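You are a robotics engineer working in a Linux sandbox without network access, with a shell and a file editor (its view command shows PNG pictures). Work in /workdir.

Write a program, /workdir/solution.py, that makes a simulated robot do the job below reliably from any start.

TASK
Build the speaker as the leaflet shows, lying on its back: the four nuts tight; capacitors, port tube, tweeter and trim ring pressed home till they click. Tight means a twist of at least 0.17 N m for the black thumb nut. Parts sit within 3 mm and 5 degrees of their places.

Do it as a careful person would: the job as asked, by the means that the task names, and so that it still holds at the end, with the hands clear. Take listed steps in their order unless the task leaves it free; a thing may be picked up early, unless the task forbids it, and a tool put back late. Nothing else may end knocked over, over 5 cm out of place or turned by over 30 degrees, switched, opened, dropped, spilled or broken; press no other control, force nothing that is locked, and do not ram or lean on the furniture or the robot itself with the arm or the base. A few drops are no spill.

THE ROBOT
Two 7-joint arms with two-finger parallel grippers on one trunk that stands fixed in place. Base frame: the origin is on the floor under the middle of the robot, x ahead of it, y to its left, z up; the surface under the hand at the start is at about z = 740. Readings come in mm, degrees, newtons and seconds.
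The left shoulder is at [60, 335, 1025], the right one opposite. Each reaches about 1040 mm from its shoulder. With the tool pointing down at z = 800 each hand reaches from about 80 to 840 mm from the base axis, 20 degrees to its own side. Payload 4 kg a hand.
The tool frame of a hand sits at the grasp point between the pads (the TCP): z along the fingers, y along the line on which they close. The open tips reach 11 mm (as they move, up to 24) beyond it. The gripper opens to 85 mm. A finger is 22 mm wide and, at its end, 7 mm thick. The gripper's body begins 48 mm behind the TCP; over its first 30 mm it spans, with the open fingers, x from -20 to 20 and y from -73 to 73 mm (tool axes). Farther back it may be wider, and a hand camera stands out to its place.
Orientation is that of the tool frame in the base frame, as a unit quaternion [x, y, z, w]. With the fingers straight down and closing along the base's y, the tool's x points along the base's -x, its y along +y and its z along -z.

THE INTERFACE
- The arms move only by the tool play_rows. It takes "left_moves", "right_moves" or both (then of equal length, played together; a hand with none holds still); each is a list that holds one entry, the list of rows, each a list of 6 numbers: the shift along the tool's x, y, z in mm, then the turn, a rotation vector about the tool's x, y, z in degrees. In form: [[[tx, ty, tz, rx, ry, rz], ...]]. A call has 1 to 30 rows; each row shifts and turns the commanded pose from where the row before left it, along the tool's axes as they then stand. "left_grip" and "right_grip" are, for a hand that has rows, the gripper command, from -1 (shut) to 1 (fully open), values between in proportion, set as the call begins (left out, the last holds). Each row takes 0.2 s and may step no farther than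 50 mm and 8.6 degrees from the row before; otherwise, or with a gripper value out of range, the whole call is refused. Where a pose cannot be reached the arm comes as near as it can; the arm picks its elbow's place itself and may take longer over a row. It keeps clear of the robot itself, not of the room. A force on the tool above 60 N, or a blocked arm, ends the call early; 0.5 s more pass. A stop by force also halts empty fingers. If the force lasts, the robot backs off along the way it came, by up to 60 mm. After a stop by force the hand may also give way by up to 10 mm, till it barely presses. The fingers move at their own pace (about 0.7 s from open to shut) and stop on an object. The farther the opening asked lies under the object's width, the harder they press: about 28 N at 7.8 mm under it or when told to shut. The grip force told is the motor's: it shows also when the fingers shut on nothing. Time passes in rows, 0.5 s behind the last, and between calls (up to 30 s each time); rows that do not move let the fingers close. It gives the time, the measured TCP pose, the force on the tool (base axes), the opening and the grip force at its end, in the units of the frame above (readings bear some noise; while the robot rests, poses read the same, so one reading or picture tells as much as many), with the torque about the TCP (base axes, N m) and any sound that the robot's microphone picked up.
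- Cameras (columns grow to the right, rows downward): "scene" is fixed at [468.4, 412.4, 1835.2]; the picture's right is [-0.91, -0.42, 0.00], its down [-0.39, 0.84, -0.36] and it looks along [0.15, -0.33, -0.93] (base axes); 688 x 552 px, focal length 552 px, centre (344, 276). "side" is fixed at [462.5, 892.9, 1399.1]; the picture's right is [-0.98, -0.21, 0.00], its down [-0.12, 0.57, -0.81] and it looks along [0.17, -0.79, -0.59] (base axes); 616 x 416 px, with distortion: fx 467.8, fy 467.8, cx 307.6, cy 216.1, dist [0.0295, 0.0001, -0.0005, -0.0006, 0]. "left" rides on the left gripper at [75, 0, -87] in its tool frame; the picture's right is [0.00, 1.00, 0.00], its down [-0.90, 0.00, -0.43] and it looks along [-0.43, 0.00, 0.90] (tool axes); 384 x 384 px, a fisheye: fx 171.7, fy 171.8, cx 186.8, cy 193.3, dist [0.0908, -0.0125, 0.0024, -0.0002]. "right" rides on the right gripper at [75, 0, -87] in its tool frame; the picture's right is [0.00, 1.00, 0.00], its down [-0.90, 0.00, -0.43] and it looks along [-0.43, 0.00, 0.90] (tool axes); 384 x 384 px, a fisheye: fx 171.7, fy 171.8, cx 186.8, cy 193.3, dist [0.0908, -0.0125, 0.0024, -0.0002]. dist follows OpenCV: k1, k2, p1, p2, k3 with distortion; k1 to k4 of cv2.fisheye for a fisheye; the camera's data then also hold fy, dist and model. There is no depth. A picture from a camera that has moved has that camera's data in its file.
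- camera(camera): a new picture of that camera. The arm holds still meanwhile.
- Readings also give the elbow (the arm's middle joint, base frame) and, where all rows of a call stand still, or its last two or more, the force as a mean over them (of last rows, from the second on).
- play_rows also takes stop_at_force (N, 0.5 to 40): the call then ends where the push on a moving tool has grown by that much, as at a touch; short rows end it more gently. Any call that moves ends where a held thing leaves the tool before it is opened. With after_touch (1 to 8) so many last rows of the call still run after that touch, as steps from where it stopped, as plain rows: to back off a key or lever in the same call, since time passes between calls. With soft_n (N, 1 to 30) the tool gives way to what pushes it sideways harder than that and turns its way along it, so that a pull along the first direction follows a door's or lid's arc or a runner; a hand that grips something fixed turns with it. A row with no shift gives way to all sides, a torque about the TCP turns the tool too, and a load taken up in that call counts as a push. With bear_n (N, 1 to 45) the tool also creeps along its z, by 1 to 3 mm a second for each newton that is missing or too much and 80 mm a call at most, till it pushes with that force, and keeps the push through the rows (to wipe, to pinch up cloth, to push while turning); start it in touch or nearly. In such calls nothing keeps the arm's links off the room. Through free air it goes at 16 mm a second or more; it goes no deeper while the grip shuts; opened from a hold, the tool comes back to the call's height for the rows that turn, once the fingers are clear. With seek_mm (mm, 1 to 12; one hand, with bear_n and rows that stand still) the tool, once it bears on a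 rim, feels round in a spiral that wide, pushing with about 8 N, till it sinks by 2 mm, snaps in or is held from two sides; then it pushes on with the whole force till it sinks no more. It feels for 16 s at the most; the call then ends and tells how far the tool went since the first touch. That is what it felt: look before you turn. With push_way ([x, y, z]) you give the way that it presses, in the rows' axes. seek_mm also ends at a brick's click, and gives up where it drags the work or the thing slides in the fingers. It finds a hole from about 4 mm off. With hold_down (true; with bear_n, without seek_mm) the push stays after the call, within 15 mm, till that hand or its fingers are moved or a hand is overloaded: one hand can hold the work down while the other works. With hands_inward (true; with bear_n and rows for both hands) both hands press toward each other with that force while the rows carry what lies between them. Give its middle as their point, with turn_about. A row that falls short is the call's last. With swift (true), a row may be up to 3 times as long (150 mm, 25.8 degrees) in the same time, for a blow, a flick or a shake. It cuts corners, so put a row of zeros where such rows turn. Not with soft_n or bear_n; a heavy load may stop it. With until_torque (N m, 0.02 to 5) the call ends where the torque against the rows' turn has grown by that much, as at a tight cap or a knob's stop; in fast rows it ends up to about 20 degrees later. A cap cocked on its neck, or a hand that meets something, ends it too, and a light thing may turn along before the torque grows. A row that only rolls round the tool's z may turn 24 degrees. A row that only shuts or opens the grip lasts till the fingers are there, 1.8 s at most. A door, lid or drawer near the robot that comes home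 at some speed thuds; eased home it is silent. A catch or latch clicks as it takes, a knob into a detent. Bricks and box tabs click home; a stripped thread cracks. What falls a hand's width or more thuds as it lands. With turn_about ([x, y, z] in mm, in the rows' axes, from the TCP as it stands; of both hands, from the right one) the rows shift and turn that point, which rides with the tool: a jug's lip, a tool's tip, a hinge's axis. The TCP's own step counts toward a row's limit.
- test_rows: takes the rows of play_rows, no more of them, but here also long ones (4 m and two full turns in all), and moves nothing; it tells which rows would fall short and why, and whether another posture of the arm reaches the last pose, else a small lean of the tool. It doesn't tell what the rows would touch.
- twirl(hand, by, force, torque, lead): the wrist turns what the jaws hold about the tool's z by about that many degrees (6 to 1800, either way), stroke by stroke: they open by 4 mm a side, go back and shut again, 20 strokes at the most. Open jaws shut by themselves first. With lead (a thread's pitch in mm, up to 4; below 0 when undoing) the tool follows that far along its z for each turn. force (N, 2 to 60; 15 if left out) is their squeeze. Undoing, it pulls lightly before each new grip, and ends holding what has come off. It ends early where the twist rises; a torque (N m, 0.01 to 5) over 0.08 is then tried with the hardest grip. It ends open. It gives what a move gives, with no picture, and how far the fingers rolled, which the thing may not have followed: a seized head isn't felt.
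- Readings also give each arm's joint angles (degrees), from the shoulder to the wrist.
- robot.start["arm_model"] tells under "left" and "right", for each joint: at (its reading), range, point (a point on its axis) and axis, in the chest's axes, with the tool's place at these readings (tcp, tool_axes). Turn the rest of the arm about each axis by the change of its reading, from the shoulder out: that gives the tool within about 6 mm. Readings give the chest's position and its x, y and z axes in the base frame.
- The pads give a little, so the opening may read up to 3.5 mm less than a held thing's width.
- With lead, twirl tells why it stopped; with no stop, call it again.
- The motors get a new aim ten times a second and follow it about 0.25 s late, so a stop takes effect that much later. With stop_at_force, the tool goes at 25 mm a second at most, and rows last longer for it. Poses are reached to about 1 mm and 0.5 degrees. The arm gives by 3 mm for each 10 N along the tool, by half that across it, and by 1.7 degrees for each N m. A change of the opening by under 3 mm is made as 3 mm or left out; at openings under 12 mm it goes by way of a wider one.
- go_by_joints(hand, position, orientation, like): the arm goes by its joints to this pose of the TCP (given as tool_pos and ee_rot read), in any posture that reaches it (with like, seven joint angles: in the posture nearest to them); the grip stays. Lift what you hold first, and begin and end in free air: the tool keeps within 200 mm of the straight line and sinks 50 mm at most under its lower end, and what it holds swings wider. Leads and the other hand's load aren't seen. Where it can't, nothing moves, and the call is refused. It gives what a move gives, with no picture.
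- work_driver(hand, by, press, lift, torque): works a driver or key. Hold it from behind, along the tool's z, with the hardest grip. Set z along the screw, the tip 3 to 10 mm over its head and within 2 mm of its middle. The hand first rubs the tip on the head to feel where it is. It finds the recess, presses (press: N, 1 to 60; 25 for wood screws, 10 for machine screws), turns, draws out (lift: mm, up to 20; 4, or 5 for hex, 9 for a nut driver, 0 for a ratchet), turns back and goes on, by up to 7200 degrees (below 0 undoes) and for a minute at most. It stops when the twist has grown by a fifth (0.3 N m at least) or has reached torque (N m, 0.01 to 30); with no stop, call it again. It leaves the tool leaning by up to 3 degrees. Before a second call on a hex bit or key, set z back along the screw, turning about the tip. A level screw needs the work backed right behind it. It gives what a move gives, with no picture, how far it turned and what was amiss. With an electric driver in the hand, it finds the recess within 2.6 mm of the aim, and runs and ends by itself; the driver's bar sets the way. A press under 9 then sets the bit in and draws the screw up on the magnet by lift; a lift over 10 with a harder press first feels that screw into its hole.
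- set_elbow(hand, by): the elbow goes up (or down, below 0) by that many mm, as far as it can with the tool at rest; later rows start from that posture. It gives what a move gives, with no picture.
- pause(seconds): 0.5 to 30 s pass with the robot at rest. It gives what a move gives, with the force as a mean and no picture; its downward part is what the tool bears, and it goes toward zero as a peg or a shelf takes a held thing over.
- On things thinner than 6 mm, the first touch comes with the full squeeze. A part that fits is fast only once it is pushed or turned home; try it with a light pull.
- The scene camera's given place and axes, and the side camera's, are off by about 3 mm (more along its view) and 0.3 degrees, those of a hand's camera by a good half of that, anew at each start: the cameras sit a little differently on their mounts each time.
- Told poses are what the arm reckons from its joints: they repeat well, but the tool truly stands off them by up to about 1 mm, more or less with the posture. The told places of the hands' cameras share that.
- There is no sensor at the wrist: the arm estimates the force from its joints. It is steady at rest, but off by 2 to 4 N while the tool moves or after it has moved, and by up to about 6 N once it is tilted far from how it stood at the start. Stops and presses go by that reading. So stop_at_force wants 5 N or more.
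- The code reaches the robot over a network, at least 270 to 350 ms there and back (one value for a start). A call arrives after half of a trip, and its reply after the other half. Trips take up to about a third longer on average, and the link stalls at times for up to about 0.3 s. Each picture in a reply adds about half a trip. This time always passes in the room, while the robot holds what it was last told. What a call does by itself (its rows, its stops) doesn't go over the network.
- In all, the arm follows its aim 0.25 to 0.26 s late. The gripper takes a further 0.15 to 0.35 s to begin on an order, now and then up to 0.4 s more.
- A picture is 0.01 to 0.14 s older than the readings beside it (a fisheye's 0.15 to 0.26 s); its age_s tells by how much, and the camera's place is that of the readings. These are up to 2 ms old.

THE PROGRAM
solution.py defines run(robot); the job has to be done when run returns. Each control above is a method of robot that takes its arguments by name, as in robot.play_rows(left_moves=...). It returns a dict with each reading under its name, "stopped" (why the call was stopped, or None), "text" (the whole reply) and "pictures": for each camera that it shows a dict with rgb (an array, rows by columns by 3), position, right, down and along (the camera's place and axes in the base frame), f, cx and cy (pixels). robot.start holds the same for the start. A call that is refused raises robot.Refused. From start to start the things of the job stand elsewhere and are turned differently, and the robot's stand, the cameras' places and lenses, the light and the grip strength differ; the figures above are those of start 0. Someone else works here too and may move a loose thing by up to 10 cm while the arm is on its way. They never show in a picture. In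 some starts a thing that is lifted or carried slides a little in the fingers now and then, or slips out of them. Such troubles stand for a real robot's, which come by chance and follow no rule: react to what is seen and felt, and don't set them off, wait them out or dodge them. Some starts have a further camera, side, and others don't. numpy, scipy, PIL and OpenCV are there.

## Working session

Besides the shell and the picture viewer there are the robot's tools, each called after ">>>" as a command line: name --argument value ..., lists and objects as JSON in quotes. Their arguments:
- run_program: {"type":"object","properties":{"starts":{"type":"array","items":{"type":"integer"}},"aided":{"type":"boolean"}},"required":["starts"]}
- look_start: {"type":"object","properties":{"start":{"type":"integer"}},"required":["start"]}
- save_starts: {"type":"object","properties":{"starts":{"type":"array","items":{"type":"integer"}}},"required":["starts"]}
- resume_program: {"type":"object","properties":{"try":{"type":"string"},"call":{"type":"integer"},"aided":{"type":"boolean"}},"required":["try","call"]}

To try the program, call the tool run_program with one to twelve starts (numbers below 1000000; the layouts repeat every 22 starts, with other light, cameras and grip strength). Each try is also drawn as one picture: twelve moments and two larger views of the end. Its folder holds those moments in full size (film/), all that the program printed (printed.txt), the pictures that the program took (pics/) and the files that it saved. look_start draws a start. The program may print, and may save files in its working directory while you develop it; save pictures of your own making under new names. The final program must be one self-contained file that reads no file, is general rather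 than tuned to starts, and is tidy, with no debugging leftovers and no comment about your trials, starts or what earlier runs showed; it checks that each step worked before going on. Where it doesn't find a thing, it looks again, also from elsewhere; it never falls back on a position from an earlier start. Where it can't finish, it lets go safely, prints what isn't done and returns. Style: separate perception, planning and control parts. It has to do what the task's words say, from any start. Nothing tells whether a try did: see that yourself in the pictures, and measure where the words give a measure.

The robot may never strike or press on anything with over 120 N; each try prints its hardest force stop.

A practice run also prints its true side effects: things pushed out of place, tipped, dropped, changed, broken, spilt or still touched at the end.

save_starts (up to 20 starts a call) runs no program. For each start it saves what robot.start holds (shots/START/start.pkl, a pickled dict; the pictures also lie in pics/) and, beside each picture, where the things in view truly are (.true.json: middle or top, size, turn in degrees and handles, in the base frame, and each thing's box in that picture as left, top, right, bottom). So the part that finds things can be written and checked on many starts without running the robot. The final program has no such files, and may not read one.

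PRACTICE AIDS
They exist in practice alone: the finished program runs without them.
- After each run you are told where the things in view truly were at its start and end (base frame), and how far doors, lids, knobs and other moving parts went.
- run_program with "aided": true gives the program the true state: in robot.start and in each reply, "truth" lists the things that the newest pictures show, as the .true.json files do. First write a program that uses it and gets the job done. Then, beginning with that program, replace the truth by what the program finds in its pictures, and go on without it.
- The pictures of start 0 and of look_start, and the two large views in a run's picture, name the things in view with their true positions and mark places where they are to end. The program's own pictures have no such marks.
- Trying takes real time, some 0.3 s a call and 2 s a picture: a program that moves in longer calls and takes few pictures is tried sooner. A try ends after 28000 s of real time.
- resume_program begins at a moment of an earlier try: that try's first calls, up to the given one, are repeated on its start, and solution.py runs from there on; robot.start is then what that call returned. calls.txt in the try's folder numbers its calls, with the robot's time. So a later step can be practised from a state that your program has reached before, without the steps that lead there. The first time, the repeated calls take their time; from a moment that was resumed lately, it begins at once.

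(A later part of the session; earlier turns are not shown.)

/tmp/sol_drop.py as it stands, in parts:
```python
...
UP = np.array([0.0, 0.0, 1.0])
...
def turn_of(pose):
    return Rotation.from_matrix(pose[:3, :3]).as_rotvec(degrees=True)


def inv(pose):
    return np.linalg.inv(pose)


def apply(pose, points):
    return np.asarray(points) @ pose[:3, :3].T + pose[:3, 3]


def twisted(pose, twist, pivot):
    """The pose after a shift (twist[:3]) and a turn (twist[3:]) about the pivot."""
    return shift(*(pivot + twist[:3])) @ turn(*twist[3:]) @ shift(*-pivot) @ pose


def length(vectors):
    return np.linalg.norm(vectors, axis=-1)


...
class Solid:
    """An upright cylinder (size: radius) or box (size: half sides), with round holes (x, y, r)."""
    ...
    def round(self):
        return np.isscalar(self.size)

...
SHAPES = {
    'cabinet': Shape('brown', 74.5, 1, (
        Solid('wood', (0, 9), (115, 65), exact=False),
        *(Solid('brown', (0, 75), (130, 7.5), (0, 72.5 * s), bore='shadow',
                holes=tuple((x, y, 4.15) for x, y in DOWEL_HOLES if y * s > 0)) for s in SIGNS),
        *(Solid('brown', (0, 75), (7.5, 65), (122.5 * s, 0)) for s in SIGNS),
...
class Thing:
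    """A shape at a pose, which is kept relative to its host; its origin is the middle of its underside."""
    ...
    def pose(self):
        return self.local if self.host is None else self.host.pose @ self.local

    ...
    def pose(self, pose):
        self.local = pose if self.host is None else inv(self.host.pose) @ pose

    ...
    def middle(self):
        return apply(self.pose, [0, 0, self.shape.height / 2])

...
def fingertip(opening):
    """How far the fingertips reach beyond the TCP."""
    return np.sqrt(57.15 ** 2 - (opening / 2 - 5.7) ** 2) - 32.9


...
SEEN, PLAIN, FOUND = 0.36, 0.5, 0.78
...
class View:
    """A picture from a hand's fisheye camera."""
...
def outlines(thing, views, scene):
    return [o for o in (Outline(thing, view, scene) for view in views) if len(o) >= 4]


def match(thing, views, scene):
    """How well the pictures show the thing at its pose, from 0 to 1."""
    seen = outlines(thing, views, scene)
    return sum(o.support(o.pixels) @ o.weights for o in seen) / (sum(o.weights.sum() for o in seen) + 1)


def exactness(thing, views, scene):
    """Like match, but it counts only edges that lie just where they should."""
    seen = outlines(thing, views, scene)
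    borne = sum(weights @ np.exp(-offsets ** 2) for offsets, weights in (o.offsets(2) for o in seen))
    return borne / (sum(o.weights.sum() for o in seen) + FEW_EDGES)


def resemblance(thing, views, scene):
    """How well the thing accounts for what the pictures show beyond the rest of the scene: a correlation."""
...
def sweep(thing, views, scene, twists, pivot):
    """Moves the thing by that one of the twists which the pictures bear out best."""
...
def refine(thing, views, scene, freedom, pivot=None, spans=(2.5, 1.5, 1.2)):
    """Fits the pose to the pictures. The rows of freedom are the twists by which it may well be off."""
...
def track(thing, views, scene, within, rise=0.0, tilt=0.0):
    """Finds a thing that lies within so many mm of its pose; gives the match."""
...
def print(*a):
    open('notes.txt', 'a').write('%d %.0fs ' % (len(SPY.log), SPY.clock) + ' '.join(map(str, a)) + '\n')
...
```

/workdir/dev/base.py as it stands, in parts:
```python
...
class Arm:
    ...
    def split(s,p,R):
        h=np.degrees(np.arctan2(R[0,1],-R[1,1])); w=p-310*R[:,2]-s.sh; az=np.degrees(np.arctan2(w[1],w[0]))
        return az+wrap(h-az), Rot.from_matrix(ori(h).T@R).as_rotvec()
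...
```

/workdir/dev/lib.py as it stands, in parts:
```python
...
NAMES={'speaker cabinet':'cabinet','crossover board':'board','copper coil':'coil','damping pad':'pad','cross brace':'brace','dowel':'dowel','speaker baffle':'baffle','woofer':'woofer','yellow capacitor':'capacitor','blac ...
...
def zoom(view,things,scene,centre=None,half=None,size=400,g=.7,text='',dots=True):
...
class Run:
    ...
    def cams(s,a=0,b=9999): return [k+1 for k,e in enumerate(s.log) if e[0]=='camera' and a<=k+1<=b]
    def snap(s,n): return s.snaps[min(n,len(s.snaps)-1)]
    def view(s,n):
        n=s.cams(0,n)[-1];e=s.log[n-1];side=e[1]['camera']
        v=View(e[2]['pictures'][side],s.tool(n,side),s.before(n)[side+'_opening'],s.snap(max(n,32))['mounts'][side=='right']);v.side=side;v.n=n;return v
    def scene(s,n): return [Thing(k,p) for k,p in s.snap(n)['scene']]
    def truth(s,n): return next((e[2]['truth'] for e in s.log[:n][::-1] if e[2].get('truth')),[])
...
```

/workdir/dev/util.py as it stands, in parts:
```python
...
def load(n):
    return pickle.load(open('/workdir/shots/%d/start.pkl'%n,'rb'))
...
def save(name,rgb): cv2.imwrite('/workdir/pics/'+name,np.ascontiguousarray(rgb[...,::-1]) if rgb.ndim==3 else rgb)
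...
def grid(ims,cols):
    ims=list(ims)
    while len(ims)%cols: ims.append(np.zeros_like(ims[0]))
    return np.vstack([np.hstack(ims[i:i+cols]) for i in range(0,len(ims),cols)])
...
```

```bash
cd /workdir/dev; export OMP_NUM_THREADS=1; cat > t14.py <<'E'
from lib import *
import re
for name in sys.argv[1:]:
    r=Run(name);last=None;print('==',name)
    for n in r.cams():
        c=[t for t in r.truth(n) if t['name']=='speaker cabinet']
        if c:
            p=np.array(c[0]['centre'])
            if last is not None and length(p-last)>1.5: print(n,'cabinet moved',p-last)
            last=p
    for l in open('/workdir/runs/%s/notes.txt'%name):
        m=re.match(r'(\d+) .* slid (\w+)',l)
        if m:
            n=int(m[1]);s=r.snap(n);k=[i for i in s['loads'] if i is not None][0];t=r.scene(n)[k]
            tr=sorted([q for q in r.truth(n) if NAMES.get(q['name'])==t.kind],key=lambda q:length(q['centre']-t.middle))[:1]
            print(l.strip(),'| est',t.middle.round(1),round(t.tilt),'true',[(q['centre'],q.get('tilt')) for q in tr])
    del r
E
python3 t14.py 015_start17 015_start19 015_start20 015_start21 015_start36; sed -n 1,40p ../runs/015_start21/notes.txt | cut -c1-150
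```

```text
== 015_start17
254 cabinet moved [2. 0. 0.]
331 831s   slid capacitor 0.45 0.65 [  2.6   4.2 -13.3] [-28.2  16.1  -0. ] | est [ 754.6 -261.5  781.2] 148 true [([755.0, -260.0, 792.0], 180)]
== 015_start19
561 cabinet moved [-2.  2.  0.]
729 1841s   slid nut 0.43 0.67 [ 2.7  0.2 -8.8] [-2.7  9.7 -0.2] | est [ 660.  -185.4  778.1] 10 true [([655.0, -187.0, 787.0], 0)]
799 2009s   slid nut 0.41 0.64 [ 0.  -0.9 -9.3] [12.1 -3.4 -0. ] | est [ 629.8 -136.4  777.9] 13 true [([591.0, 161.0, 840.0], 0)]
== 015_start20
189 446s   slid capacitor 0.7 0.83 [ 0.1  6.  -7. ] [-12.8  -0.2  -0. ] | est [ 755.7 -252.3  783. ] 77 true [([756.0, -260.0, 787.0], 90)]
235 550s   slid capacitor 0.48 0.64 [-0.4  5.2 -6.1] [14.6 -0.5 -0.1] | est [ 752.7 -251.6  779.1] 105 true [([753.0, -258.0, 788.0], 90)]
== 015_start21
81 cabinet moved [2. 1. 0.]
551 cabinet moved [3. 0. 0.]
== 015_start36
677 cabinet moved [-23.  -4.   0.]
191 474s   slid capacitor 0.43 0.67 [ 1.8  0.1 -0.7] [ 0.1 -7.   0.2] | est [ 706.7 -363.   786.4] 97 true [([704.0, -363.0, 788.0], 90)]
202 496s   slid capacitor 0.4 0.66 [ 2.3  0.2 -2.4] [-0.1 -5.4  0.1] | est [ 706.8 -362.6  783.9] 95 true [([704.0, -362.0, 788.0], 89)]
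213 518s   slid capacitor 0.41 0.67 [ 1.6  0.1 -0.1] [-0.4 -7.6 -0.1] | est [ 706.  -361.9  786.3] 98 true [([704.0, -362.0, 788.0], 90)]
224 540s   slid capacitor 0.33 0.51 [-1.7  0.2 -2.6] [-0.3 -2.7 -0.2] | est [ 703.  -360.5  784. ] 92 true [([701.0, -360.0, 787.0], 90)]
236 570s   slid capacitor 0.63 0.8 [1.3 4.3 1.8] [ 3.3 -0.8  0.1] | est [ 705.8 -131.5  793.2] 3 true [([705.0, -135.0, 793.0], 1)]
246 591s   slid capacitor 0.37 0.51 [0.5 0.1 3.2] [-1.   4.9 -0. ] | est [633.6  -4.4 845.1] 5 true [([633.0, -5.0, 842.0], 0)]
444 1091s   slid brace 0.12 0.67 [ 4.   0.5 -0.1] [-0.3  1.   0.4] | est [ 684.2 -160.2  843.8] 90 true [([683.0, -160.0, 845.0], 90)]
743 1810s   slid nut 0.5 0.71 [  4.9  -2.7 -12.5] [1.2 2.1 0. ] | est [561.2 438.  774.3] 178 true [([556.0, 441.0, 787.0], 180)]
776 1880s   slid nut 0.41 0.59 [ 0.4  0.  -8. ] [-14.5 -25.1   0.2] | est [554.4 441.6 780.3] 151 true [([551.0, 444.0, 787.0], 180)]
789 1910s   slid nut 0.39 0.6 [ 0.4  0.  -8.1] [-14.4 -24.9   0.3] | est [552.  443.9 779.3] 151 true [([548.0, 446.0, 787.0], 179)]
21 43s   calibrated 0.7
30 64s   calibrated 0.67
30 64s STEP 0 board
32 84s   sight board 0.74 [-0.6 -1.5]
37 92s DROP board [ 669. -151.  805.]
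38 94s SETBACK the board is not where it was
45 102s   guess 2.18 [ 673. -150.  750.] 0
45 102s   guess 0.36 [ 581. -271.  775.] 0
45 102s   guess 0.28 [1021.  -25.  750.] 0
53 125s   examine 1.03 [ 673. -150.  750.] t0 | 1.03 [ 673. -150.  750.] t0 | 1.06 [ 673. -150.  751.] t0 |
53 125s   found board 1.03 [ 673. -150.  750.] 0 was [ 669. -151.  805.]
53 125s   TRUE [([673.0, -150.0, 750.0], 0)]
55 139s   sight board 0.68 [-0.4 -1.1]
60 149s   load board 0.58 [-0.   0.2 -1. ] 63
62 152s   load board 0.58 [-0.   0.   0.4] 64
63 155s   gap -1.2 [ 0.3 -0.2]
66 158s   seated board 0.75 [0.2 0.3]
66 158s STEP 1 capacitor
68 163s   sight capacitor 0.73 [ 1.1 -0.9]
73 172s   load capacitor 0.57 [-0.2  0.1  0.3] 35
75 175s   load capacitor 0.63 [-0.1  0.  -0.3] 35
76 178s   gap 7.2 [0.8 0.5]
77 192s   gap 0.5 [0.3 1.2]
79 195s STEP 2 capacitor
81 200s   sight capacitor 0.65 [-0.2 -1.5]
86 208s DROP capacitor [ 731. -317.  786.]
87 210s SETBACK the capacitor is not where it was
94 218s   guess 2.39 [ 718. -292.  748.] 90
94 218s   guess 0.95 [1020.   17.  748.] 90
94 218s   guess 0.9 [998. -10. 752.] 0
102 244s   examine 0.90 [ 717. -292.  748.] t89 | 0.40 [ 716. -291.  752.] t0 | 0.56 [ 716. -290.  752.] t179 | 0.90 [ 717. -292.  748.] t89 | 0.89 [ 
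102 244s   found capacitor 0.9 [ 717. -292.  748.] 90 was [ 731. -317.  786.]
102 244s   TRUE [([718.0, -292.0, 748.0], 90)]
102 244s   relay 1 right [ 705. -185.  740.] [-40, 50]
104 255s   sight capacitor 0.7 [-0.1 -2.3]
111 276s   load capacitor 0.8 [-0.   0.1 -0.1] 37
118 294s   sight capacitor 0.69 [-0.1  0.7]
123 302s   load capacitor 0.48 [-0.1 -0.1  0.2] 33
125 305s   load capacitor 0.57 [-0.   0.4 -0.1] 33
126 308s   gap 6.4 [0.5 0.2]
```

```bash
cd /workdir/dev; export OMP_NUM_THREADS=1; cat > t15.py <<'E'
from lib import *
ims=[]
for name,ns in (('015_start17',((331,'capacitor'),)),('015_start19',((729,'nut'),(799,'nut'))),('015_start20',((189,'capacitor'),)),('015_start36',((246,'capacitor'),(743,'nut')))):
    r=Run(name)
    for n,kind in ns:
        v=r.view(n);k=[i for i in r.snap(n)['loads'] if i is not None][0]
        for m in (n-1,n):
            sc=r.scene(m);t=sc[k];o=[q for q in sc if q is not t]
            ims.append(zoom(v,[t],sc,r.scene(n-1)[k].middle,40,300,text='%s %d m%.2f e%.2f r%.2f'%(name[-2:],m,match(t,[v],sc),exactness(t,[v],sc),resemblance(t,[v],o))))
    del r
save('a.png',grid(ims,4))
E
python3 t15.py
```

```text
(no output)
```

View /workdir/pics/a.png

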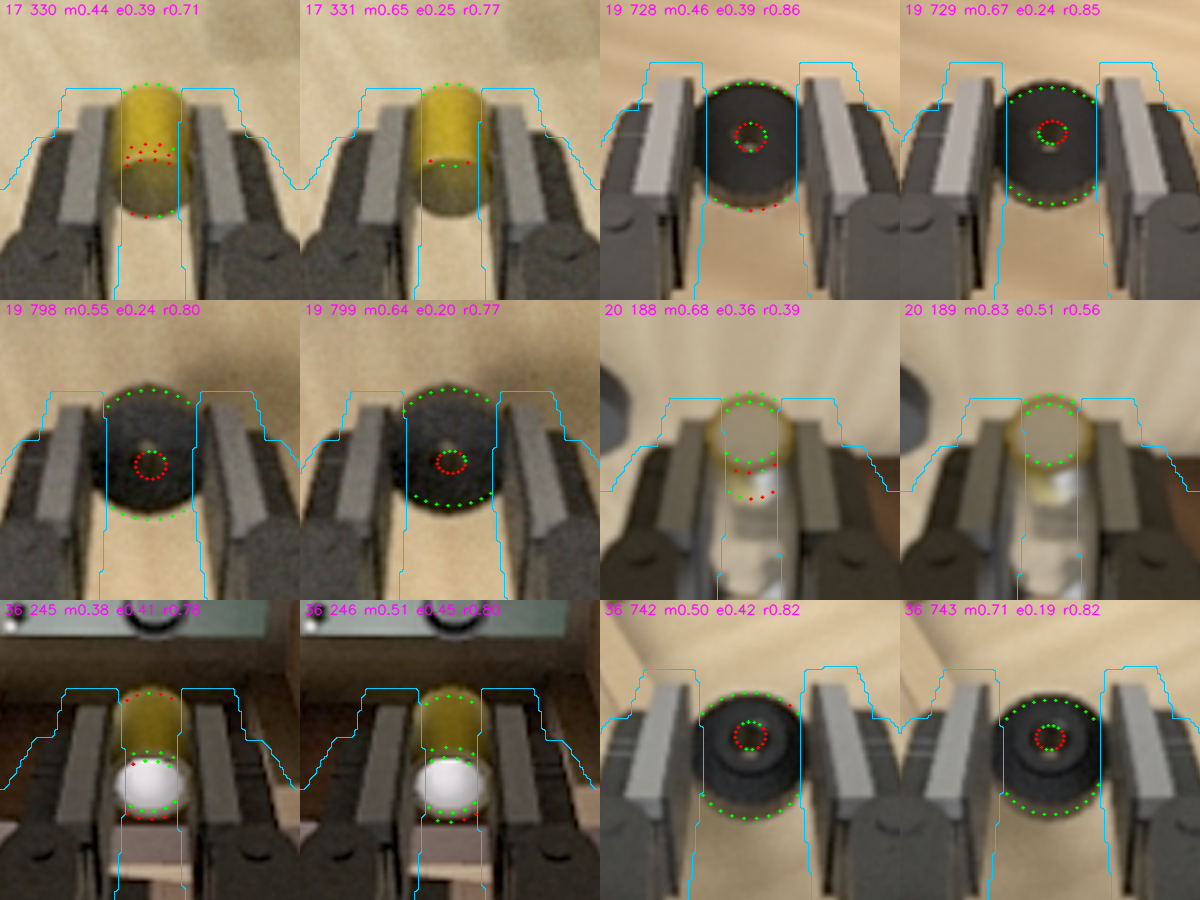

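```bash
cd /workdir/dev; export OMP_NUM_THREADS=1; ls -la ../runs/*/log.pkl | awk '{print $5/1e6, $9}' | tail -40 | tr '\n' ' '; df -h /workdir | tail -1; cat > t16.py <<'E'
from lib import *
out=[]
for name in sys.argv[2:]:
    name=name.split('/')[-1]
    r=Run(name)
    for n in r.cams(31):
        ks=[i for i in r.snap(n-1)['loads'] if i is not None]
        if not ks: continue
        k=ks[0];v=r.view(n);sc=r.scene(n-1);t=sc[k];o=[q for q in sc if q is not t]
        tr=sorted([q for q in r.truth(n) if NAMES.get(q['name'])==t.kind],key=lambda q:length(q['centre']-t.middle))[:1]
        tr=tr[0] if tr and length(tr[0]['centre']-t.middle)<30 else None
        out.append(dict(name=name,n=n,k=k,scene=r.snap(n-1)['scene'],truth=tr,pic=r.log[n-1][2]['pictures'][v.side],tool=v.tool,opening=v.opening,mount=r.snap(n)['mounts'][v.side=='right']))
    del r
pickle.dump(out,open(sys.argv[1],'wb'));print(len(out))
E
python3 t16.py /tmp/held_a.pkl ../runs/013_* ../runs/014_* & python3 t16.py /tmp/held_b.pkl ../runs/012_* ../runs/015_*; wait
```

```text
11.9613 ../runs/009_start0/log.pkl 8.86032 ../runs/010_start0/log.pkl 10.4431 ../runs/011_start1/log.pkl 10.4431 ../runs/011_start14/log.pkl 10.4431 ../runs/011_start2/log.pkl 10.4431 ../runs/011_start3/log.pkl 10.4431 ../runs/011_start4/log.pkl 10.4431 ../runs/011_start5/log.pkl 10.4431 ../runs/011_start6/log.pkl 11.3291 ../runs/011_start9/log.pkl 26.3527 ../runs/012_start0/log.pkl 45.781 ../runs/012_start1/log.pkl 52.2749 ../runs/012_start14/log.pkl 48.4259 ../runs/012_start2/log.pkl 40.353 ../runs/012_start4/log.pkl 43.8694 ../runs/012_start9/log.pkl 34.1635 ../runs/013_start10/log.pkl 34.1541 ../runs/013_start16/log.pkl 37.0374 ../runs/013_start18/log.pkl 36.5051 ../runs/013_start3/log.pkl 19.4856 ../runs/013_start7/log.pkl 34.6278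 ../runs/013_start8/log.pkl 44.0975 ../runs/014_start11/log.pkl 44.3868 ../runs/014_start12/log.pkl 16.87 ../runs/014_start13/log.pkl 42.1221 ../runs/014_start15/log.pkl 43.5698 ../runs/014_start31/log.pkl 30.8861 ../runs/014_start36/log.pkl 44.0924 ../runs/014_start5/log.pkl 42.7273 ../runs/014_start6/log.pkl 50.806 ../runs/015_start13/log.pkl 43.6308 ../runs/015_start17/log.pkl 138.864 ../runs/015_start19/log.pkl 107.634 ../runs/015_start20/log.pkl 86.8167 ../runs/015_start21/log.pkl 103.622 ../runs/015_start36/log.pkl 3.29897 ../runs/016_start0/log.pkl 3.24688 ../runs/016_start1/log.pkl 3.33024 ../runs/016_start2/log.pkl 3.31751 ../runs/016_start3/log.pkl /dev/vda        252G  3.8G   78G   5% /
218
317
```

```bash
cd /workdir/dev; export OMP_NUM_THREADS=1; cat > t17.py <<'E'
from lib import *
res=[]
for e in pickle.load(open(sys.argv[1],'rb')):
    v=View(e['pic'],e['tool'],e['opening'],e['mount']);sc=[Thing(k,p) for k,p in e['scene']];part=sc[e['k']];o=[q for q in sc if q is not part]
    tool,opening=e['tool'],e['opening']
    x, y, z, none = *tool[:3, :3].T, np.zeros(3)
    pivot = apply(tool, [0, 0, fingertip(opening) - 6])
    freedom = np.array([np.r_[0.4 * x, none], np.r_[0.3 * y, none], np.r_[0.6 * UP, none], np.r_[none, 0.7 * y], np.r_[none, 0.5 * x], np.r_[none, UP * bool(part.shape.repeats)]])
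    before=part.pose;tr=e['truth']
    def M(): return dict(m=match(part,[v],sc),e=exactness(part,[v],sc),r=resemblance(part,[v],o),w=sum(q.weights.sum() for q in outlines(part,[v],sc)),d=part.middle-apply(before,[0,0,part.shape.height/2]),a=length(turn_of(part.pose@inv(before))),err=None if not tr else part.middle-tr['centre'],terr=None if not tr else part.tilt-tr.get('tilt',0))
    b=M();refine(part,[v],sc,freedom,pivot);s=M();part.pose=before
    slips = product(range(-4, 15), range(-9, 10), np.arange(-35, 35.1, 2.5))
    sweep(part, [v], sc, np.array([np.r_[out * x + down * z, swing * y] for down, out, swing in slips]), pivot)
    refine(part, [v], sc, 2 * freedom, pivot);l=M()
    res.append((e['name'],e['n'],part.kind,b,s,l))
pickle.dump(res,open(sys.argv[1]+'.res','wb'))
E
python3 t17.py /tmp/held_a.pkl & python3 t17.py /tmp/held_b.pkl; wait
cat > t18.py <<'E'
from lib import *
res=sum((pickle.load(open('/tmp/held_%s.pkl.res'%c,'rb')) for c in 'ab'),[])
f=lambda q:'m%.2f e%.2f r%.2f w%d d%s a%.0f err %s %s'%(q['m'],q['e'],q['r'],q['w'],q['d'].round(),q['a'],None if q['err'] is None else q['err'].round(),None if q['err'] is None else round(q['terr']))
for name,n,kind,b,s,l in sorted(res,key=lambda r:r[2]):
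    moved=s['err'] is not None and (length(s['err'])>2.6 or abs(s['terr'])>4 and abs(s['terr'])<170)
    acc=l['m']>=max(s['m']+.12,PLAIN) and s['w']>=15
    if moved or acc or l['e']>s['e']+.1: print('MOVED'*int(moved),'ACC'*int(acc),name[1:3],name[9:],n,kind,'|',f(s),'|',f(l))
E
python3 t18.py
```

```text
MOVED ACC 12 14 217 baffle | m0.43 e0.33 r0.76 w289 d[ 0. -0. -1.] a4 err [-1. -1.  0.] -5 | m0.61 e0.78 r0.77 w294 d[ 1.  0. -0.] a9 err [ 0. -0.  1.] 0
MOVED ACC 12 2 233 baffle | m0.42 e0.39 r0.75 w261 d[-1. -0.  0.] a3 err [-0. -1.  0.] -5 | m0.67 e0.81 r0.75 w265 d[0. 0. 0.] a8 err [ 0. -0.  0.] 0
MOVED ACC 14 13 37 board | m0.33 e0.21 r0.59 w116 d[-0. -0.  0.] a1 err [-3. -2. 14.] -24 | m0.62 e0.60 r0.78 w111 d[  3.   2. -11.] a24 err [0. 0. 3.] 0
MOVED  13 18 122 brace | m0.69 e0.28 r0.62 w8 d[0. 0. 0.] a0 err [0. 0. 4.] 0 | m0.30 e0.17 r0.53 w26 d[  9.   2. -12.] a22 err [ 9.  2. -8.] 22
MOVED  13 18 128 brace | m0.69 e0.26 r0.60 w7 d[ 0. -0.  0.] a1 err [0. 0. 4.] 1 | m0.56 e0.21 r0.60 w5 d[  2.   1. -12.] a3 err [ 2.  1. -8.] 3
MOVED  13 18 134 brace | m0.73 e0.32 r0.60 w9 d[-0. -0. -0.] a0 err [1. 0. 4.] 0 | m0.34 e0.15 r0.60 w20 d[ 5.  1. -7.] a15 err [ 6.  2. -3.] 15
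MOVED  13 18 142 brace | m0.52 e0.21 r0.02 w19 d[-0.  0. -0.] a1 err [ 1. -0.  3.] -1 | m0.52 e0.27 r0.03 w25 d[  2.   0. -11.] a7 err [ 3. -0. -7.] 6
MOVED  14 31 134 brace | m0.70 e0.31 r0.54 w9 d[1. 0. 0.] a1 err [ 1. -0. -0.] -5 | m0.32 e0.20 r0.51 w31 d[ 9.  1. -2.] a22 err [ 9.  1. -3.] 16
MOVED  12 14 129 brace | m0.54 e0.27 r0.73 w11 d[-1. -0. -1.] a1 err [ 1. -0. -2.] -13 | m0.67 e0.28 r0.73 w11 d[-0. -0.  3.] a8 err [ 2. -0.  2.] -6
MOVED  12 14 134 brace | m0.47 e0.19 r0.70 w6 d[-0.  0. -0.] a1 err [ 1. -0. -3.] -18 | m0.41 e0.24 r0.69 w16 d[ 2.  0. -0.] a10 err [ 3. -0. -3.] -7
MOVED  12 2 130 brace | m0.00 e0.00 r0.20 w0 d[0. 0. 0.] a0 err [-1. -0. -2.] -16 | m0.00 e0.00 r0.20 w0 d[0. 0. 0.] a0 err [-1. -0. -2.] -16
MOVED  12 4 125 brace | m0.51 e0.15 r0.69 w10 d[ 0. -0.  0.] a0 err [ 1.  0. -3.] -19 | m0.56 e0.29 r0.72 w17 d[ 1. -0.  5.] a9 err [2. 0. 2.] -10
MOVED  12 4 130 brace | m0.53 e0.17 r0.59 w6 d[-1.  0. -0.] a1 err [ 2. -1. -5.] -23 | m0.48 e0.17 r0.58 w6 d[-1.  0. -1.] a7 err [ 1. -1. -5.] -19
MOVED  15 13 270 brace | m0.37 e0.18 r0.39 w23 d[-0. -0. -0.] a0 err [-3.  0.  0.] 0 | m0.49 e0.28 r0.41 w27 d[10. -0. -2.] a0 err [ 6.  0. -2.] 0
MOVED  15 21 313 brace | m0.69 e0.43 r0.74 w21 d[-0.  0.  0.] a1 err [-0.  4. -0.] 0 | m0.78 e0.43 r0.71 w25 d[-0. -7. -6.] a17 err [-0. -3. -6.] 17
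MOVED ACC 15 36 444 brace | m0.12 e0.05 r0.78 w42 d[-0. -0. -0.] a0 err [-3. -1. -1.] 1 | m0.67 e0.45 r0.87 w47 d[ 4.  0. -0.] a1 err [ 1. -0. -1.] 0
MOVED  15 36 469 brace | m0.38 e0.20 r0.17 w21 d[-0. -0. -0.] a0 err [ 0. -0. -3.] 180 | m0.49 e0.27 r0.19 w23 d[ 10.   1. -10.] a2 err [ 10.   0. -12.] 178
 ACC 13 10 63 capacitor | m0.46 e0.45 r0.78 w34 d[-0. -0.  1.] a1 err [-1.  0.  1.] 1 | m0.60 e0.50 r0.80 w34 d[-1. -0.  1.] a6 err [-1. -0.  1.] 6
  13 7 63 capacitor | m0.51 e0.40 r0.79 w35 d[ 0. -0.  0.] a1 err [-0. -0.  0.] 1 | m0.61 e0.51 r0.79 w34 d[0. 0. 2.] a5 err [0. 0. 2.] 6
  13 8 63 capacitor | m0.53 e0.42 r0.79 w34 d[-0. -0.  0.] a1 err [-1. -1.  0.] 0 | m0.62 e0.54 r0.80 w32 d[1. 1. 3.] a5 err [-0.  0.  3.] 4
 ACC 14 12 63 capacitor | m0.54 e0.40 r0.79 w33 d[-0.  0.  0.] a0 err [-1.  1.  1.] 1 | m0.66 e0.47 r0.81 w33 d[-0.  0.  3.] a9 err [-1.  1.  3.] 10
  12 0 52 capacitor | m0.52 e0.37 r0.83 w34 d[-0. -0.  0.] a0 err [-1.  0. -0.] -1 | m0.58 e0.50 r0.83 w34 d[1. 2. 4.] a5 err [1. 2. 4.] 4
  15 13 63 capacitor | m0.57 e0.34 r0.73 w34 d[ 1. -0. -1.] a0 err [-1.  1. -1.] 0 | m0.66 e0.45 r0.77 w33 d[-1. -0. -1.] a7 err [-3.  0. -1.] 6
MOVED  15 17 321 capacitor | m0.60 e0.31 r0.76 w24 d[ 0. -0. -0.] a0 err [0. 2. 1.] 6 | m0.62 e0.32 r0.76 w24 d[-1. -6. -4.] a3 err [-1. -4. -3.] 3
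 ACC 15 17 331 capacitor | m0.45 e0.41 r0.71 w22 d[-0. -0.  0.] a0 err [ 0. -0.  1.] 0 | m0.65 e0.25 r0.77 w9 d[ -1.  -1. -11.] a32 err [ -0.  -2. -11.] -32
  15 19 96 capacitor | m0.86 e0.23 r0.84 w9 d[-1.  0.  1.] a0 err [1. 0. 1.] 0 | m0.72 e0.35 r0.88 w12 d[-6. -0. -6.] a0 err [-4. -0. -6.] 0
 ACC 15 20 189 capacitor | m0.70 e0.52 r0.38 w32 d[0. 0. 0.] a0 err [-0.  1.  1.] 0 | m0.83 e0.51 r0.56 w25 d[ 0.  6. -4.] a13 err [-0.  8. -4.] -13
 ACC 15 20 235 capacitor | m0.48 e0.33 r0.64 w25 d[-0. -0.  0.] a0 err [0. 1. 0.] 0 | m0.64 e0.43 r0.62 w21 d[-0.  6. -9.] a15 err [-0.  6. -9.] 15
  15 20 249 capacitor | m0.75 e0.41 r0.75 w34 d[ 0. -0.  1.] a0 err [ 1. -1. -2.] -1 | m0.84 e0.52 r0.80 w32 d[ 2. -2. -1.] a10 err [ 3. -3. -3.] 8
MOVED  15 36 180 capacitor | m0.47 e0.27 r0.74 w27 d[-1. -0. -1.] a0 err [ 2. -0. -2.] 1 | m0.35 e0.29 r0.59 w40 d[ 3. -0. -8.] a35 err [ 5. -1. -9.] -34
 ACC 15 36 191 capacitor | m0.43 e0.34 r0.76 w27 d[0. 0. 1.] a0 err [1. 0. 1.] 0 | m0.67 e0.51 r0.77 w23 d[ 2.  0. -2.] a7 err [ 3. -0. -2.] 7
 ACC 15 36 202 capacitor | m0.40 e0.33 r0.77 w28 d[1. 0. 1.] a0 err [ 1. -1.  1.] 1 | m0.66 e0.42 r0.78 w22 d[ 2.  0. -4.] a5 err [ 3. -1. -4.] 6
 ACC 15 36 213 capacitor | m0.41 e0.33 r0.76 w27 d[0. 0. 1.] a0 err [1. 0. 1.] 0 | m0.67 e0.50 r0.79 w23 d[ 2.  0. -2.] a8 err [ 2.  0. -2.] 8
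MOVED ACC 15 36 224 capacitor | m0.33 e0.25 r0.65 w28 d[-1.  0. -1.] a1 err [ 3. -1. -1.] -1 | m0.51 e0.45 r0.70 w20 d[-2.  0. -3.] a3 err [ 2. -0. -3.] 2
 ACC 15 36 236 capacitor | m0.63 e0.39 r0.63 w22 d[0. 0. 2.] a0 err [-0.  0.  0.] -1 | m0.80 e0.52 r0.62 w22 d[1. 4. 2.] a3 err [1. 4. 0.] 2
 ACC 15 36 246 capacitor | m0.37 e0.50 r0.78 w31 d[ 0. -0. -0.] a1 err [-1.  0. -0.] 0 | m0.51 e0.45 r0.80 w31 d[1. 0. 3.] a5 err [1. 1. 3.] 5
MOVED  15 36 248 capacitor | m0.55 e0.40 r0.80 w33 d[-0.  0. -0.] a0 err [ 1. -0.  3.] -5 | m0.53 e0.54 r0.82 w34 d[-0.  0. -2.] a4 err [ 1. -0.  1.] -1
  13 10 76 coil | m0.87 e0.52 r0.95 w43 d[ 0. -0.  0.] a1 err [-1.  1.  1.] 1 | m0.89 e0.65 r0.95 w45 d[-0. -2. -1.] a4 err [-1. -1. -1.] 4
  12 14 78 coil | m0.83 e0.37 r0.89 w48 d[-0.  0.  0.] a1 err [-0.  1.  1.] -3 | m0.85 e0.54 r0.90 w46 d[ 0. -2. -2.] a4 err [ 0. -1. -1.] 0
MOVED  12 14 82 coil | m0.24 e0.23 r0.51 w48 d[-0.  0. -0.] a0 err [-0.  4. -1.] -29 | m0.43 e0.47 r0.71 w49 d[-0. -4.  0.] a34 err [-0. -0. -0.] 6
  12 2 83 coil | m0.74 e0.43 r0.89 w47 d[ 0. -0.  0.] a0 err [ 0. -1.  1.] 1 | m0.81 e0.53 r0.88 w44 d[-0. -3. -4.] a1 err [-0. -3. -3.] 0
  12 4 80 coil | m0.72 e0.45 r0.92 w51 d[ 0. -0. -0.] a0 err [-0. -0.  0.] -1 | m0.76 e0.56 r0.91 w54 d[-0. -2. -3.] a1 err [-1. -3. -3.] -1
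  15 13 99 coil | m0.83 e0.52 r0.95 w46 d[ 0. -0.  1.] a1 err [-0.  0.  1.] 1 | m0.86 e0.63 r0.95 w46 d[-0. -1. -0.] a5 err [-0. -1. -0.] 5
  13 8 173 dowel | m0.33 e0.02 r0.28 w5 d[ 0.  0. -0.] a0 err [ 0. -1. -0.] 0 | m0.40 e0.13 r0.29 w11 d[ 7. -0. -5.] a35 err [ 7. -1. -5.] 36
  14 15 177 dowel | m0.45 e0.13 r0.32 w8 d[-1.  0.  1.] a0 err [2. 1. 1.] -1 | m0.63 e0.30 r0.55 w12 d[-5. -0. -2.] a17 err [-3.  0. -2.] 16
  12 14 198 dowel | m0.46 e0.15 r0.48 w6 d[ 0.  0. -0.] a0 err [-0.  0.  0.] -1 | m0.43 e0.28 r0.45 w14 d[  5.   1. -13.] a36 err [  4.   2. -12.] 35
  15 20 724 dowel | m0.49 e0.05 r0.19 w5 d[0. 0. 0.] a0 err [-0. -0.  1.] 1 | m0.67 e0.20 r0.27 w7 d[1. 1. 0.] a0 err [1. 0. 0.] 1
  15 21 445 dowel | m0.41 e0.14 r0.43 w8 d[ 0.  0. -0.] a0 err [-1.  1.  1.] 0 | m0.44 e0.24 r0.40 w14 d[  6.  -1. -11.] a32 err [  5.   0. -10.] 32
  15 36 540 dowel | m0.47 e0.17 r0.57 w12 d[0. 0. 1.] a0 err [ 0. -0.  2.] -1 | m0.58 e0.29 r0.55 w13 d[  4.   2. -11.] a2 err [  4.   2. -10.] -2
  15 36 617 dowel | m0.22 e0.06 r0.60 w11 d[ 0. -0.  0.] a0 err [ 1.  1. -1.] -179 | m0.46 e0.22 r0.60 w14 d[ 2.  0. -1.] a0 err [ 3.  1. -2.] -179
 ACC 15 19 729 nut | m0.43 e0.43 r0.86 w26 d[0. 0. 1.] a0 err [1. 1. 1.] 0 | m0.67 e0.24 r0.85 w28 d[ 4.  1. -9.] a10 err [ 5.  2. -9.] 10
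 ACC 15 19 799 nut | m0.41 e0.43 r0.82 w27 d[-0.  1. -0.] a0 err None None | m0.64 e0.20 r0.77 w27 d[-0. -2. -9.] a13 err None None
 ACC 15 36 743 nut | m0.50 e0.47 r0.83 w32 d[-0.  0. -0.] a0 err [ 1. -0. -0.] 0 | m0.71 e0.19 r0.82 w31 d[  5.  -3. -12.] a2 err [  5.  -3. -13.] -2
 ACC 15 36 776 nut | m0.41 e0.45 r0.80 w29 d[ 0.  0. -0.] a0 err [ 0. -0.  0.] 0 | m0.59 e0.44 r0.79 w31 d[ 3. -2. -7.] a29 err [ 3. -2. -7.] -29
 ACC 15 36 789 nut | m0.39 e0.42 r0.79 w28 d[ 0.  0. -0.] a0 err [ 1. -0. -1.] 0 | m0.60 e0.40 r0.79 w29 d[ 3. -2. -7.] a29 err [ 4. -2. -8.] -28
MOVED  13 10 111 pad | m0.14 e0.21 r0.40 w26 d[0. 0. 0.] a1 err [ 0.  2. -8.] -13 | m0.14 e0.21 r0.41 w26 d[0. 0. 0.] a11 err [ 0.  2. -8.] -8
MOVED  13 16 111 pad | m0.25 e0.25 r0.43 w24 d[ 0.  0. -0.] a1 err [ 1.  1. -5.] -6 | m0.24 e0.22 r0.43 w25 d[ 1. -0. -2.] a3 err [ 1.  1. -8.] -5
  13 18 109 pad | m0.15 e0.12 r0.56 w37 d[-0. -0.  0.] a1 err [ 0.  1. -0.] -1 | m0.39 e0.26 r0.71 w26 d[ 2. -3. -8.] a28 err [ 2. -2. -9.] 20
MOVED  13 18 111 pad | m0.25 e0.18 r0.44 w25 d[-0.  0. -0.] a0 err [-1.  2. -6.] -9 | m0.27 e0.25 r0.45 w25 d[0. 0. 1.] a27 err [-0.  1. -5.] 11
MOVED  13 3 113 pad | m0.27 e0.23 r0.42 w24 d[ 0.  0. -0.] a1 err [-0.  2. -5.] -9 | m0.26 e0.26 r0.42 w26 d[ 1. -1. -4.] a17 err [ 0.  1. -9.] 2
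MOVED  13 8 109 pad | m0.12 e0.14 r0.45 w26 d[0. 0. 0.] a1 err [-0.  1. -9.] -12 | m0.17 e0.18 r0.43 w24 d[  1.  -3. -10.] a6 err [  1.  -2. -20.] -10
  14 12 119 pad | m0.11 e0.12 r0.58 w36 d[ 0. -0.  0.] a0 err [-1.  1.  0.] 0 | m0.33 e0.28 r0.72 w26 d[ 1. -3. -8.] a25 err [-0. -1. -7.] 18
  14 31 108 pad | m0.12 e0.14 r0.55 w38 d[-0. -0.  0.] a1 err [-0.  0.  0.] 1 | m0.35 e0.26 r0.69 w26 d[ 1. -3. -9.] a27 err [ 1. -2. -9.] 21
  14 36 108 pad | m0.19 e0.19 r0.54 w39 d[-0. -0.  0.] a1 err [0. 1. 0.] 0 | m0.32 e0.30 r0.70 w25 d[ 2. -3. -8.] a25 err [ 2. -1. -8.] 17
  12 1 104 pad | m0.09 e0.14 r0.59 w37 d[-0.  0. -0.] a0 err [-0. -0.  1.] 0 | m0.32 e0.27 r0.69 w26 d[ 1. -3. -9.] a25 err [ 0. -3. -9.] 19
  12 14 110 pad | m0.16 e0.16 r0.58 w37 d[ 0. -0.  0.] a0 err [-1.  1.  0.] 0 | m0.37 e0.29 r0.69 w26 d[ 1. -3. -8.] a28 err [ 0. -1. -8.] 21
  12 9 101 pad | m0.13 e0.15 r0.60 w37 d[-0.  0. -0.] a0 err [-0. -1. -0.] 0 | m0.35 e0.26 r0.69 w26 d[ 1. -1. -8.] a27 err [ 0. -2. -8.] 20
  15 13 128 pad | m0.12 e0.10 r0.57 w37 d[-0. -0.  0.] a1 err [-1.  1.  0.] 0 | m0.35 e0.25 r0.69 w25 d[ 0. -4. -9.] a22 err [-1. -3. -9.] 15
  15 20 328 pad | m0.11 e0.11 r0.55 w37 d[-0.  0.  0.] a0 err [ 0. -0. -1.] 0 | m0.32 e0.23 r0.69 w25 d[ 1. -1. -6.] a25 err [ 1. -2. -7.] 18
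  15 36 360 pad | m0.12 e0.16 r0.53 w37 d[-0. -0. -0.] a1 err [ 0.  1. -0.] -2 | m0.34 e0.27 r0.69 w26 d[ 1. -2. -9.] a25 err [ 2. -1. -9.] 16
 ACC 12 1 320 port | m0.55 e0.43 r0.81 w31 d[ 0. -1.  1.] a1 err None None | m0.88 e0.58 r0.86 w36 d[ 0. -0. -7.] a5 err None None
```

```bash
cd /workdir/dev; export OMP_NUM_THREADS=1; cat > t19.py <<'E'
from lib import *
ims=[];keep=[]
for name,ns in (('015_start17',(66,137)),('015_start19',(89,)),('015_start20',(89,171)),('015_start21',(102,)),('015_start36',(89,160))):
    r=Run(name)
    for n in ns:
        vs=[r.view(m) for m in r.cams(0,n)[-4:]];sc=r.scene(n)
        t=[q for q in sc if q.kind=='capacitor' and q.tilt>45][0];o=[q for q in sc if q is not t]
        f=Thing(t.kind,twisted(t.pose,np.array([0,0,0,0,0,180]),t.middle));track(f,vs,o,3)
        print(name,n,*['e%.2f r%.2f |'%(exactness(q,vs,o),resemblance(q,vs,o)) for q in (t,f)])
        if len(ims)<16: ims+=[zoom(v,[t],sc,None,None,300,text='%s %d'%(name[-2:],n)) for v in vs]
    del r
save('a.png',grid(ims,4))
E
python3 t19.py
```

```text
015_start17 66 e0.51 r0.86 | e0.45 r0.80 |
015_start17 137 e0.49 r0.80 | e0.44 r0.81 |
015_start19 89 e0.52 r0.88 | e0.43 r0.79 |
015_start20 89 e0.48 r0.86 | e0.45 r0.78 |
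015_start20 171 e0.48 r0.86 | e0.43 r0.83 |
015_start21 102 e0.47 r0.87 | e0.35 r0.79 |
015_start36 89 e0.52 r0.90 | e0.43 r0.79 |
015_start36 160 e0.53 r0.89 | e0.43 r0.84 |
```

View /workdir/pics/a.png

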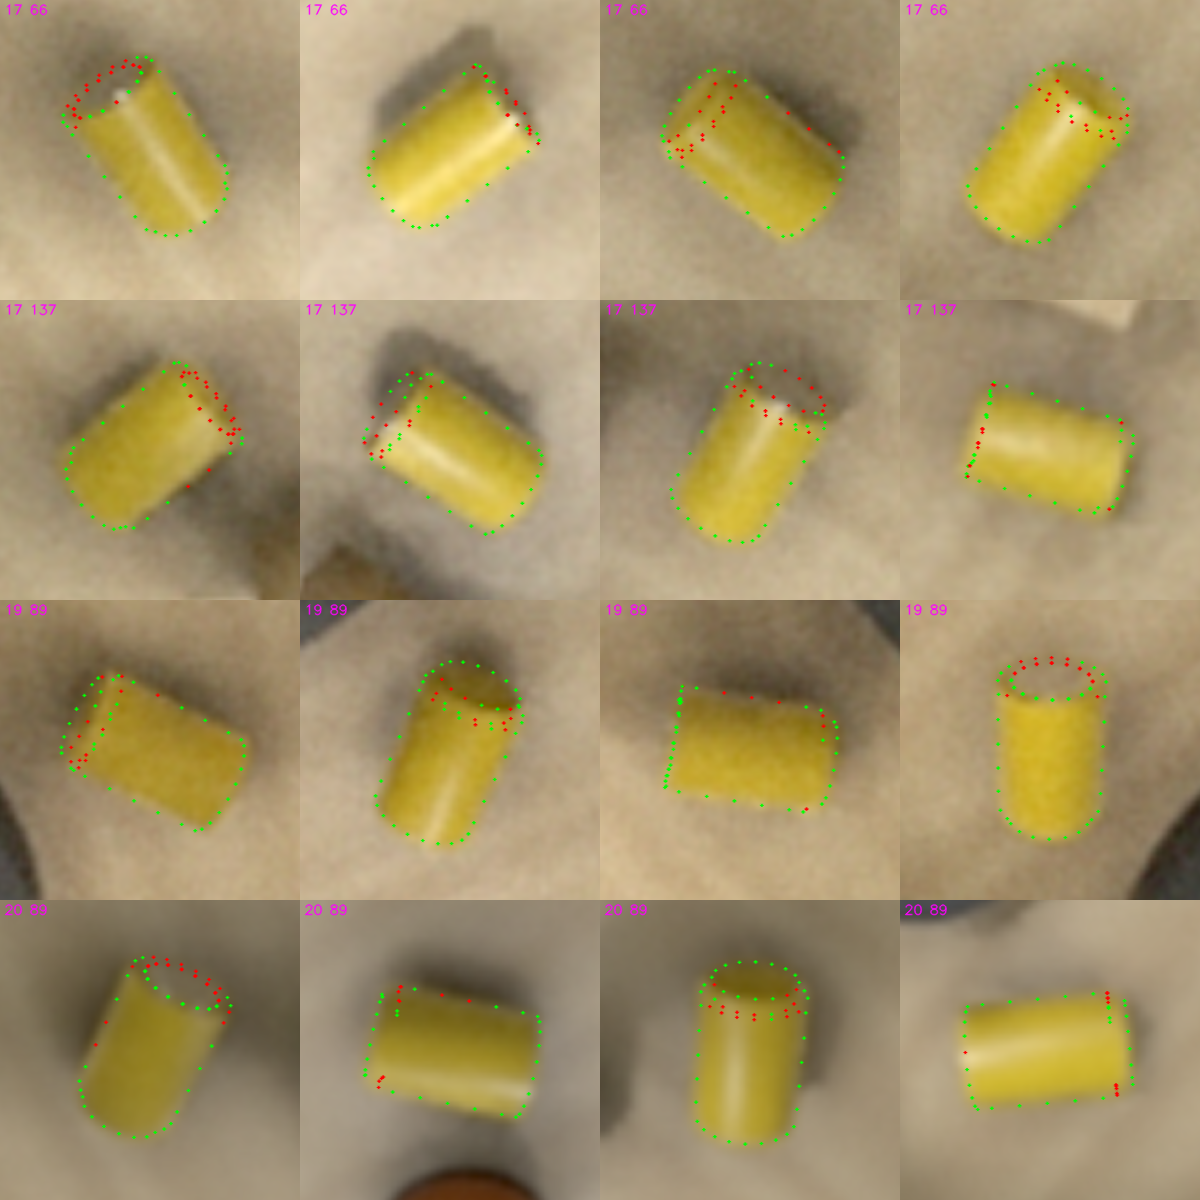

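```bash
cd /workdir/dev; export OMP_NUM_THREADS=1; cat > t20.py <<'E'
from lib import *
cases=[];sights=[]
for name,ns in (('015_start17',(66,137)),('015_start19',(89,)),('015_start20',(89,171)),('015_start21',(102,)),('015_start36',(89,160))):
    r=Run(name)
    for n in ns:
        vs=[r.view(m) for m in r.cams(0,n)[-4:]];sc=r.scene(n)
        t=[q for q in sc if q.kind=='capacitor' and q.tilt>45][0];o=[q for q in sc if q is not t]
        f=twisted(t.pose,np.array([0,0,0,0,0,180]),t.middle)
        cases.append((vs,o,(f,t.pose) if n==137 else (t.pose,f)))
    del r
held=[e for e in pickle.load(open('/tmp/held_a.pkl','rb')) if e['scene'][e['k']][0]=='capacitor']
V={'now':SHAPES['capacitor'].solids,
 'plain':(Solid('yellow',(0,23.9),8),Solid('metal',(23.9,24),6.8)),
 'plain7':(Solid('yellow',(0,23.9),8),Solid('metal',(23.9,24),7.3)),
 'cham':(Solid('yellow',(0,.7),7,exact=False),Solid('yellow',(.7,23.9),8),Solid('metal',(23.9,24),6.8)),
 'cham2':(Solid('yellow',(0,1.2),7,exact=False),Solid('yellow',(1.2,23.9),8),Solid('metal',(23.9,24),6.5)),
 'proud':(Solid('yellow',(0,.7),7,exact=False),Solid('yellow',(.7,23.7),8),Solid('metal',(23.7,24.2),6.5)),
}
for key,sol in V.items():
    SHAPES['capacitor']=replace(SHAPES['capacitor'],solids=sol);res=[]
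    for vs,o,poses in cases:
        m=[]
        for p in poses:
            t=Thing('capacitor',p);track(t,vs,o,3);m.append(exactness(t,vs,o)+resemblance(t,vs,o)/2)
        res.append((m[0],m[0]-m[1]))
    res=np.array(res);h=[]
    for e in held:
        v=View(e['pic'],e['tool'],e['opening'],e['mount']);sc=[Thing(k,p) for k,p in e['scene']];part=sc[e['k']];tool=e['tool']
        x, y, z, none = *tool[:3, :3].T, np.zeros(3)
        fr = np.array([np.r_[0.4 * x, none], np.r_[0.3 * y, none], np.r_[0.6 * UP, none], np.r_[none, 0.7 * y], np.r_[none, 0.5 * x]])
        m=refine(part,[v],sc,fr,apply(tool, [0, 0, fingertip(e['opening']) - 6]))
        if e['truth']: h.append([m,exactness(part,[v],sc),*(part.middle-e['truth']['centre'])@tool[:3,:3]])
    print(key,res[:,0].mean().round(2),res[:,1],'held',np.mean(h,0),np.std(h,0))
E
python3 t20.py
```

```text
now 0.93 [ 0.09 -0.05  0.13  0.06  0.06  0.16  0.15  0.14] held [ 0.55  0.44 -0.24 -0.14 -0.16] [0.07 0.05 0.54 0.47 0.42]
plain 0.89 [-0.02  0.01  0.04 -0.03 -0.08  0.08  0.07  0.07] held [ 0.7   0.4  -0.62 -0.17 -0.48] [0.09 0.04 0.5  0.5  0.5 ]
plain7 0.9 [-0.03  0.09  0.04 -0.01 -0.07  0.12  0.05  0.1 ] held [ 0.64  0.32 -0.65 -0.19 -0.67] [0.11 0.05 0.52 0.44 0.55]
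cham 0.91 [-0.04 -0.03  0.12 -0.02 -0.04  0.01  0.05  0.03] held [ 0.7   0.4  -0.54 -0.18 -0.45] [0.09 0.04 0.48 0.48 0.5 ]
cham2 0.91 [ 0.   -0.01  0.11  0.   -0.01  0.05  0.11  0.02] held [ 0.64  0.45 -0.38 -0.17 -0.05] [0.08 0.04 0.48 0.51 0.47]
proud 0.92 [-0.04 -0.03  0.08  0.02 -0.02  0.02  0.05  0.02] held [ 0.6   0.34 -0.43 -0.18 -0.3 ] [0.09 0.04 0.49 0.45 0.5 ]
```

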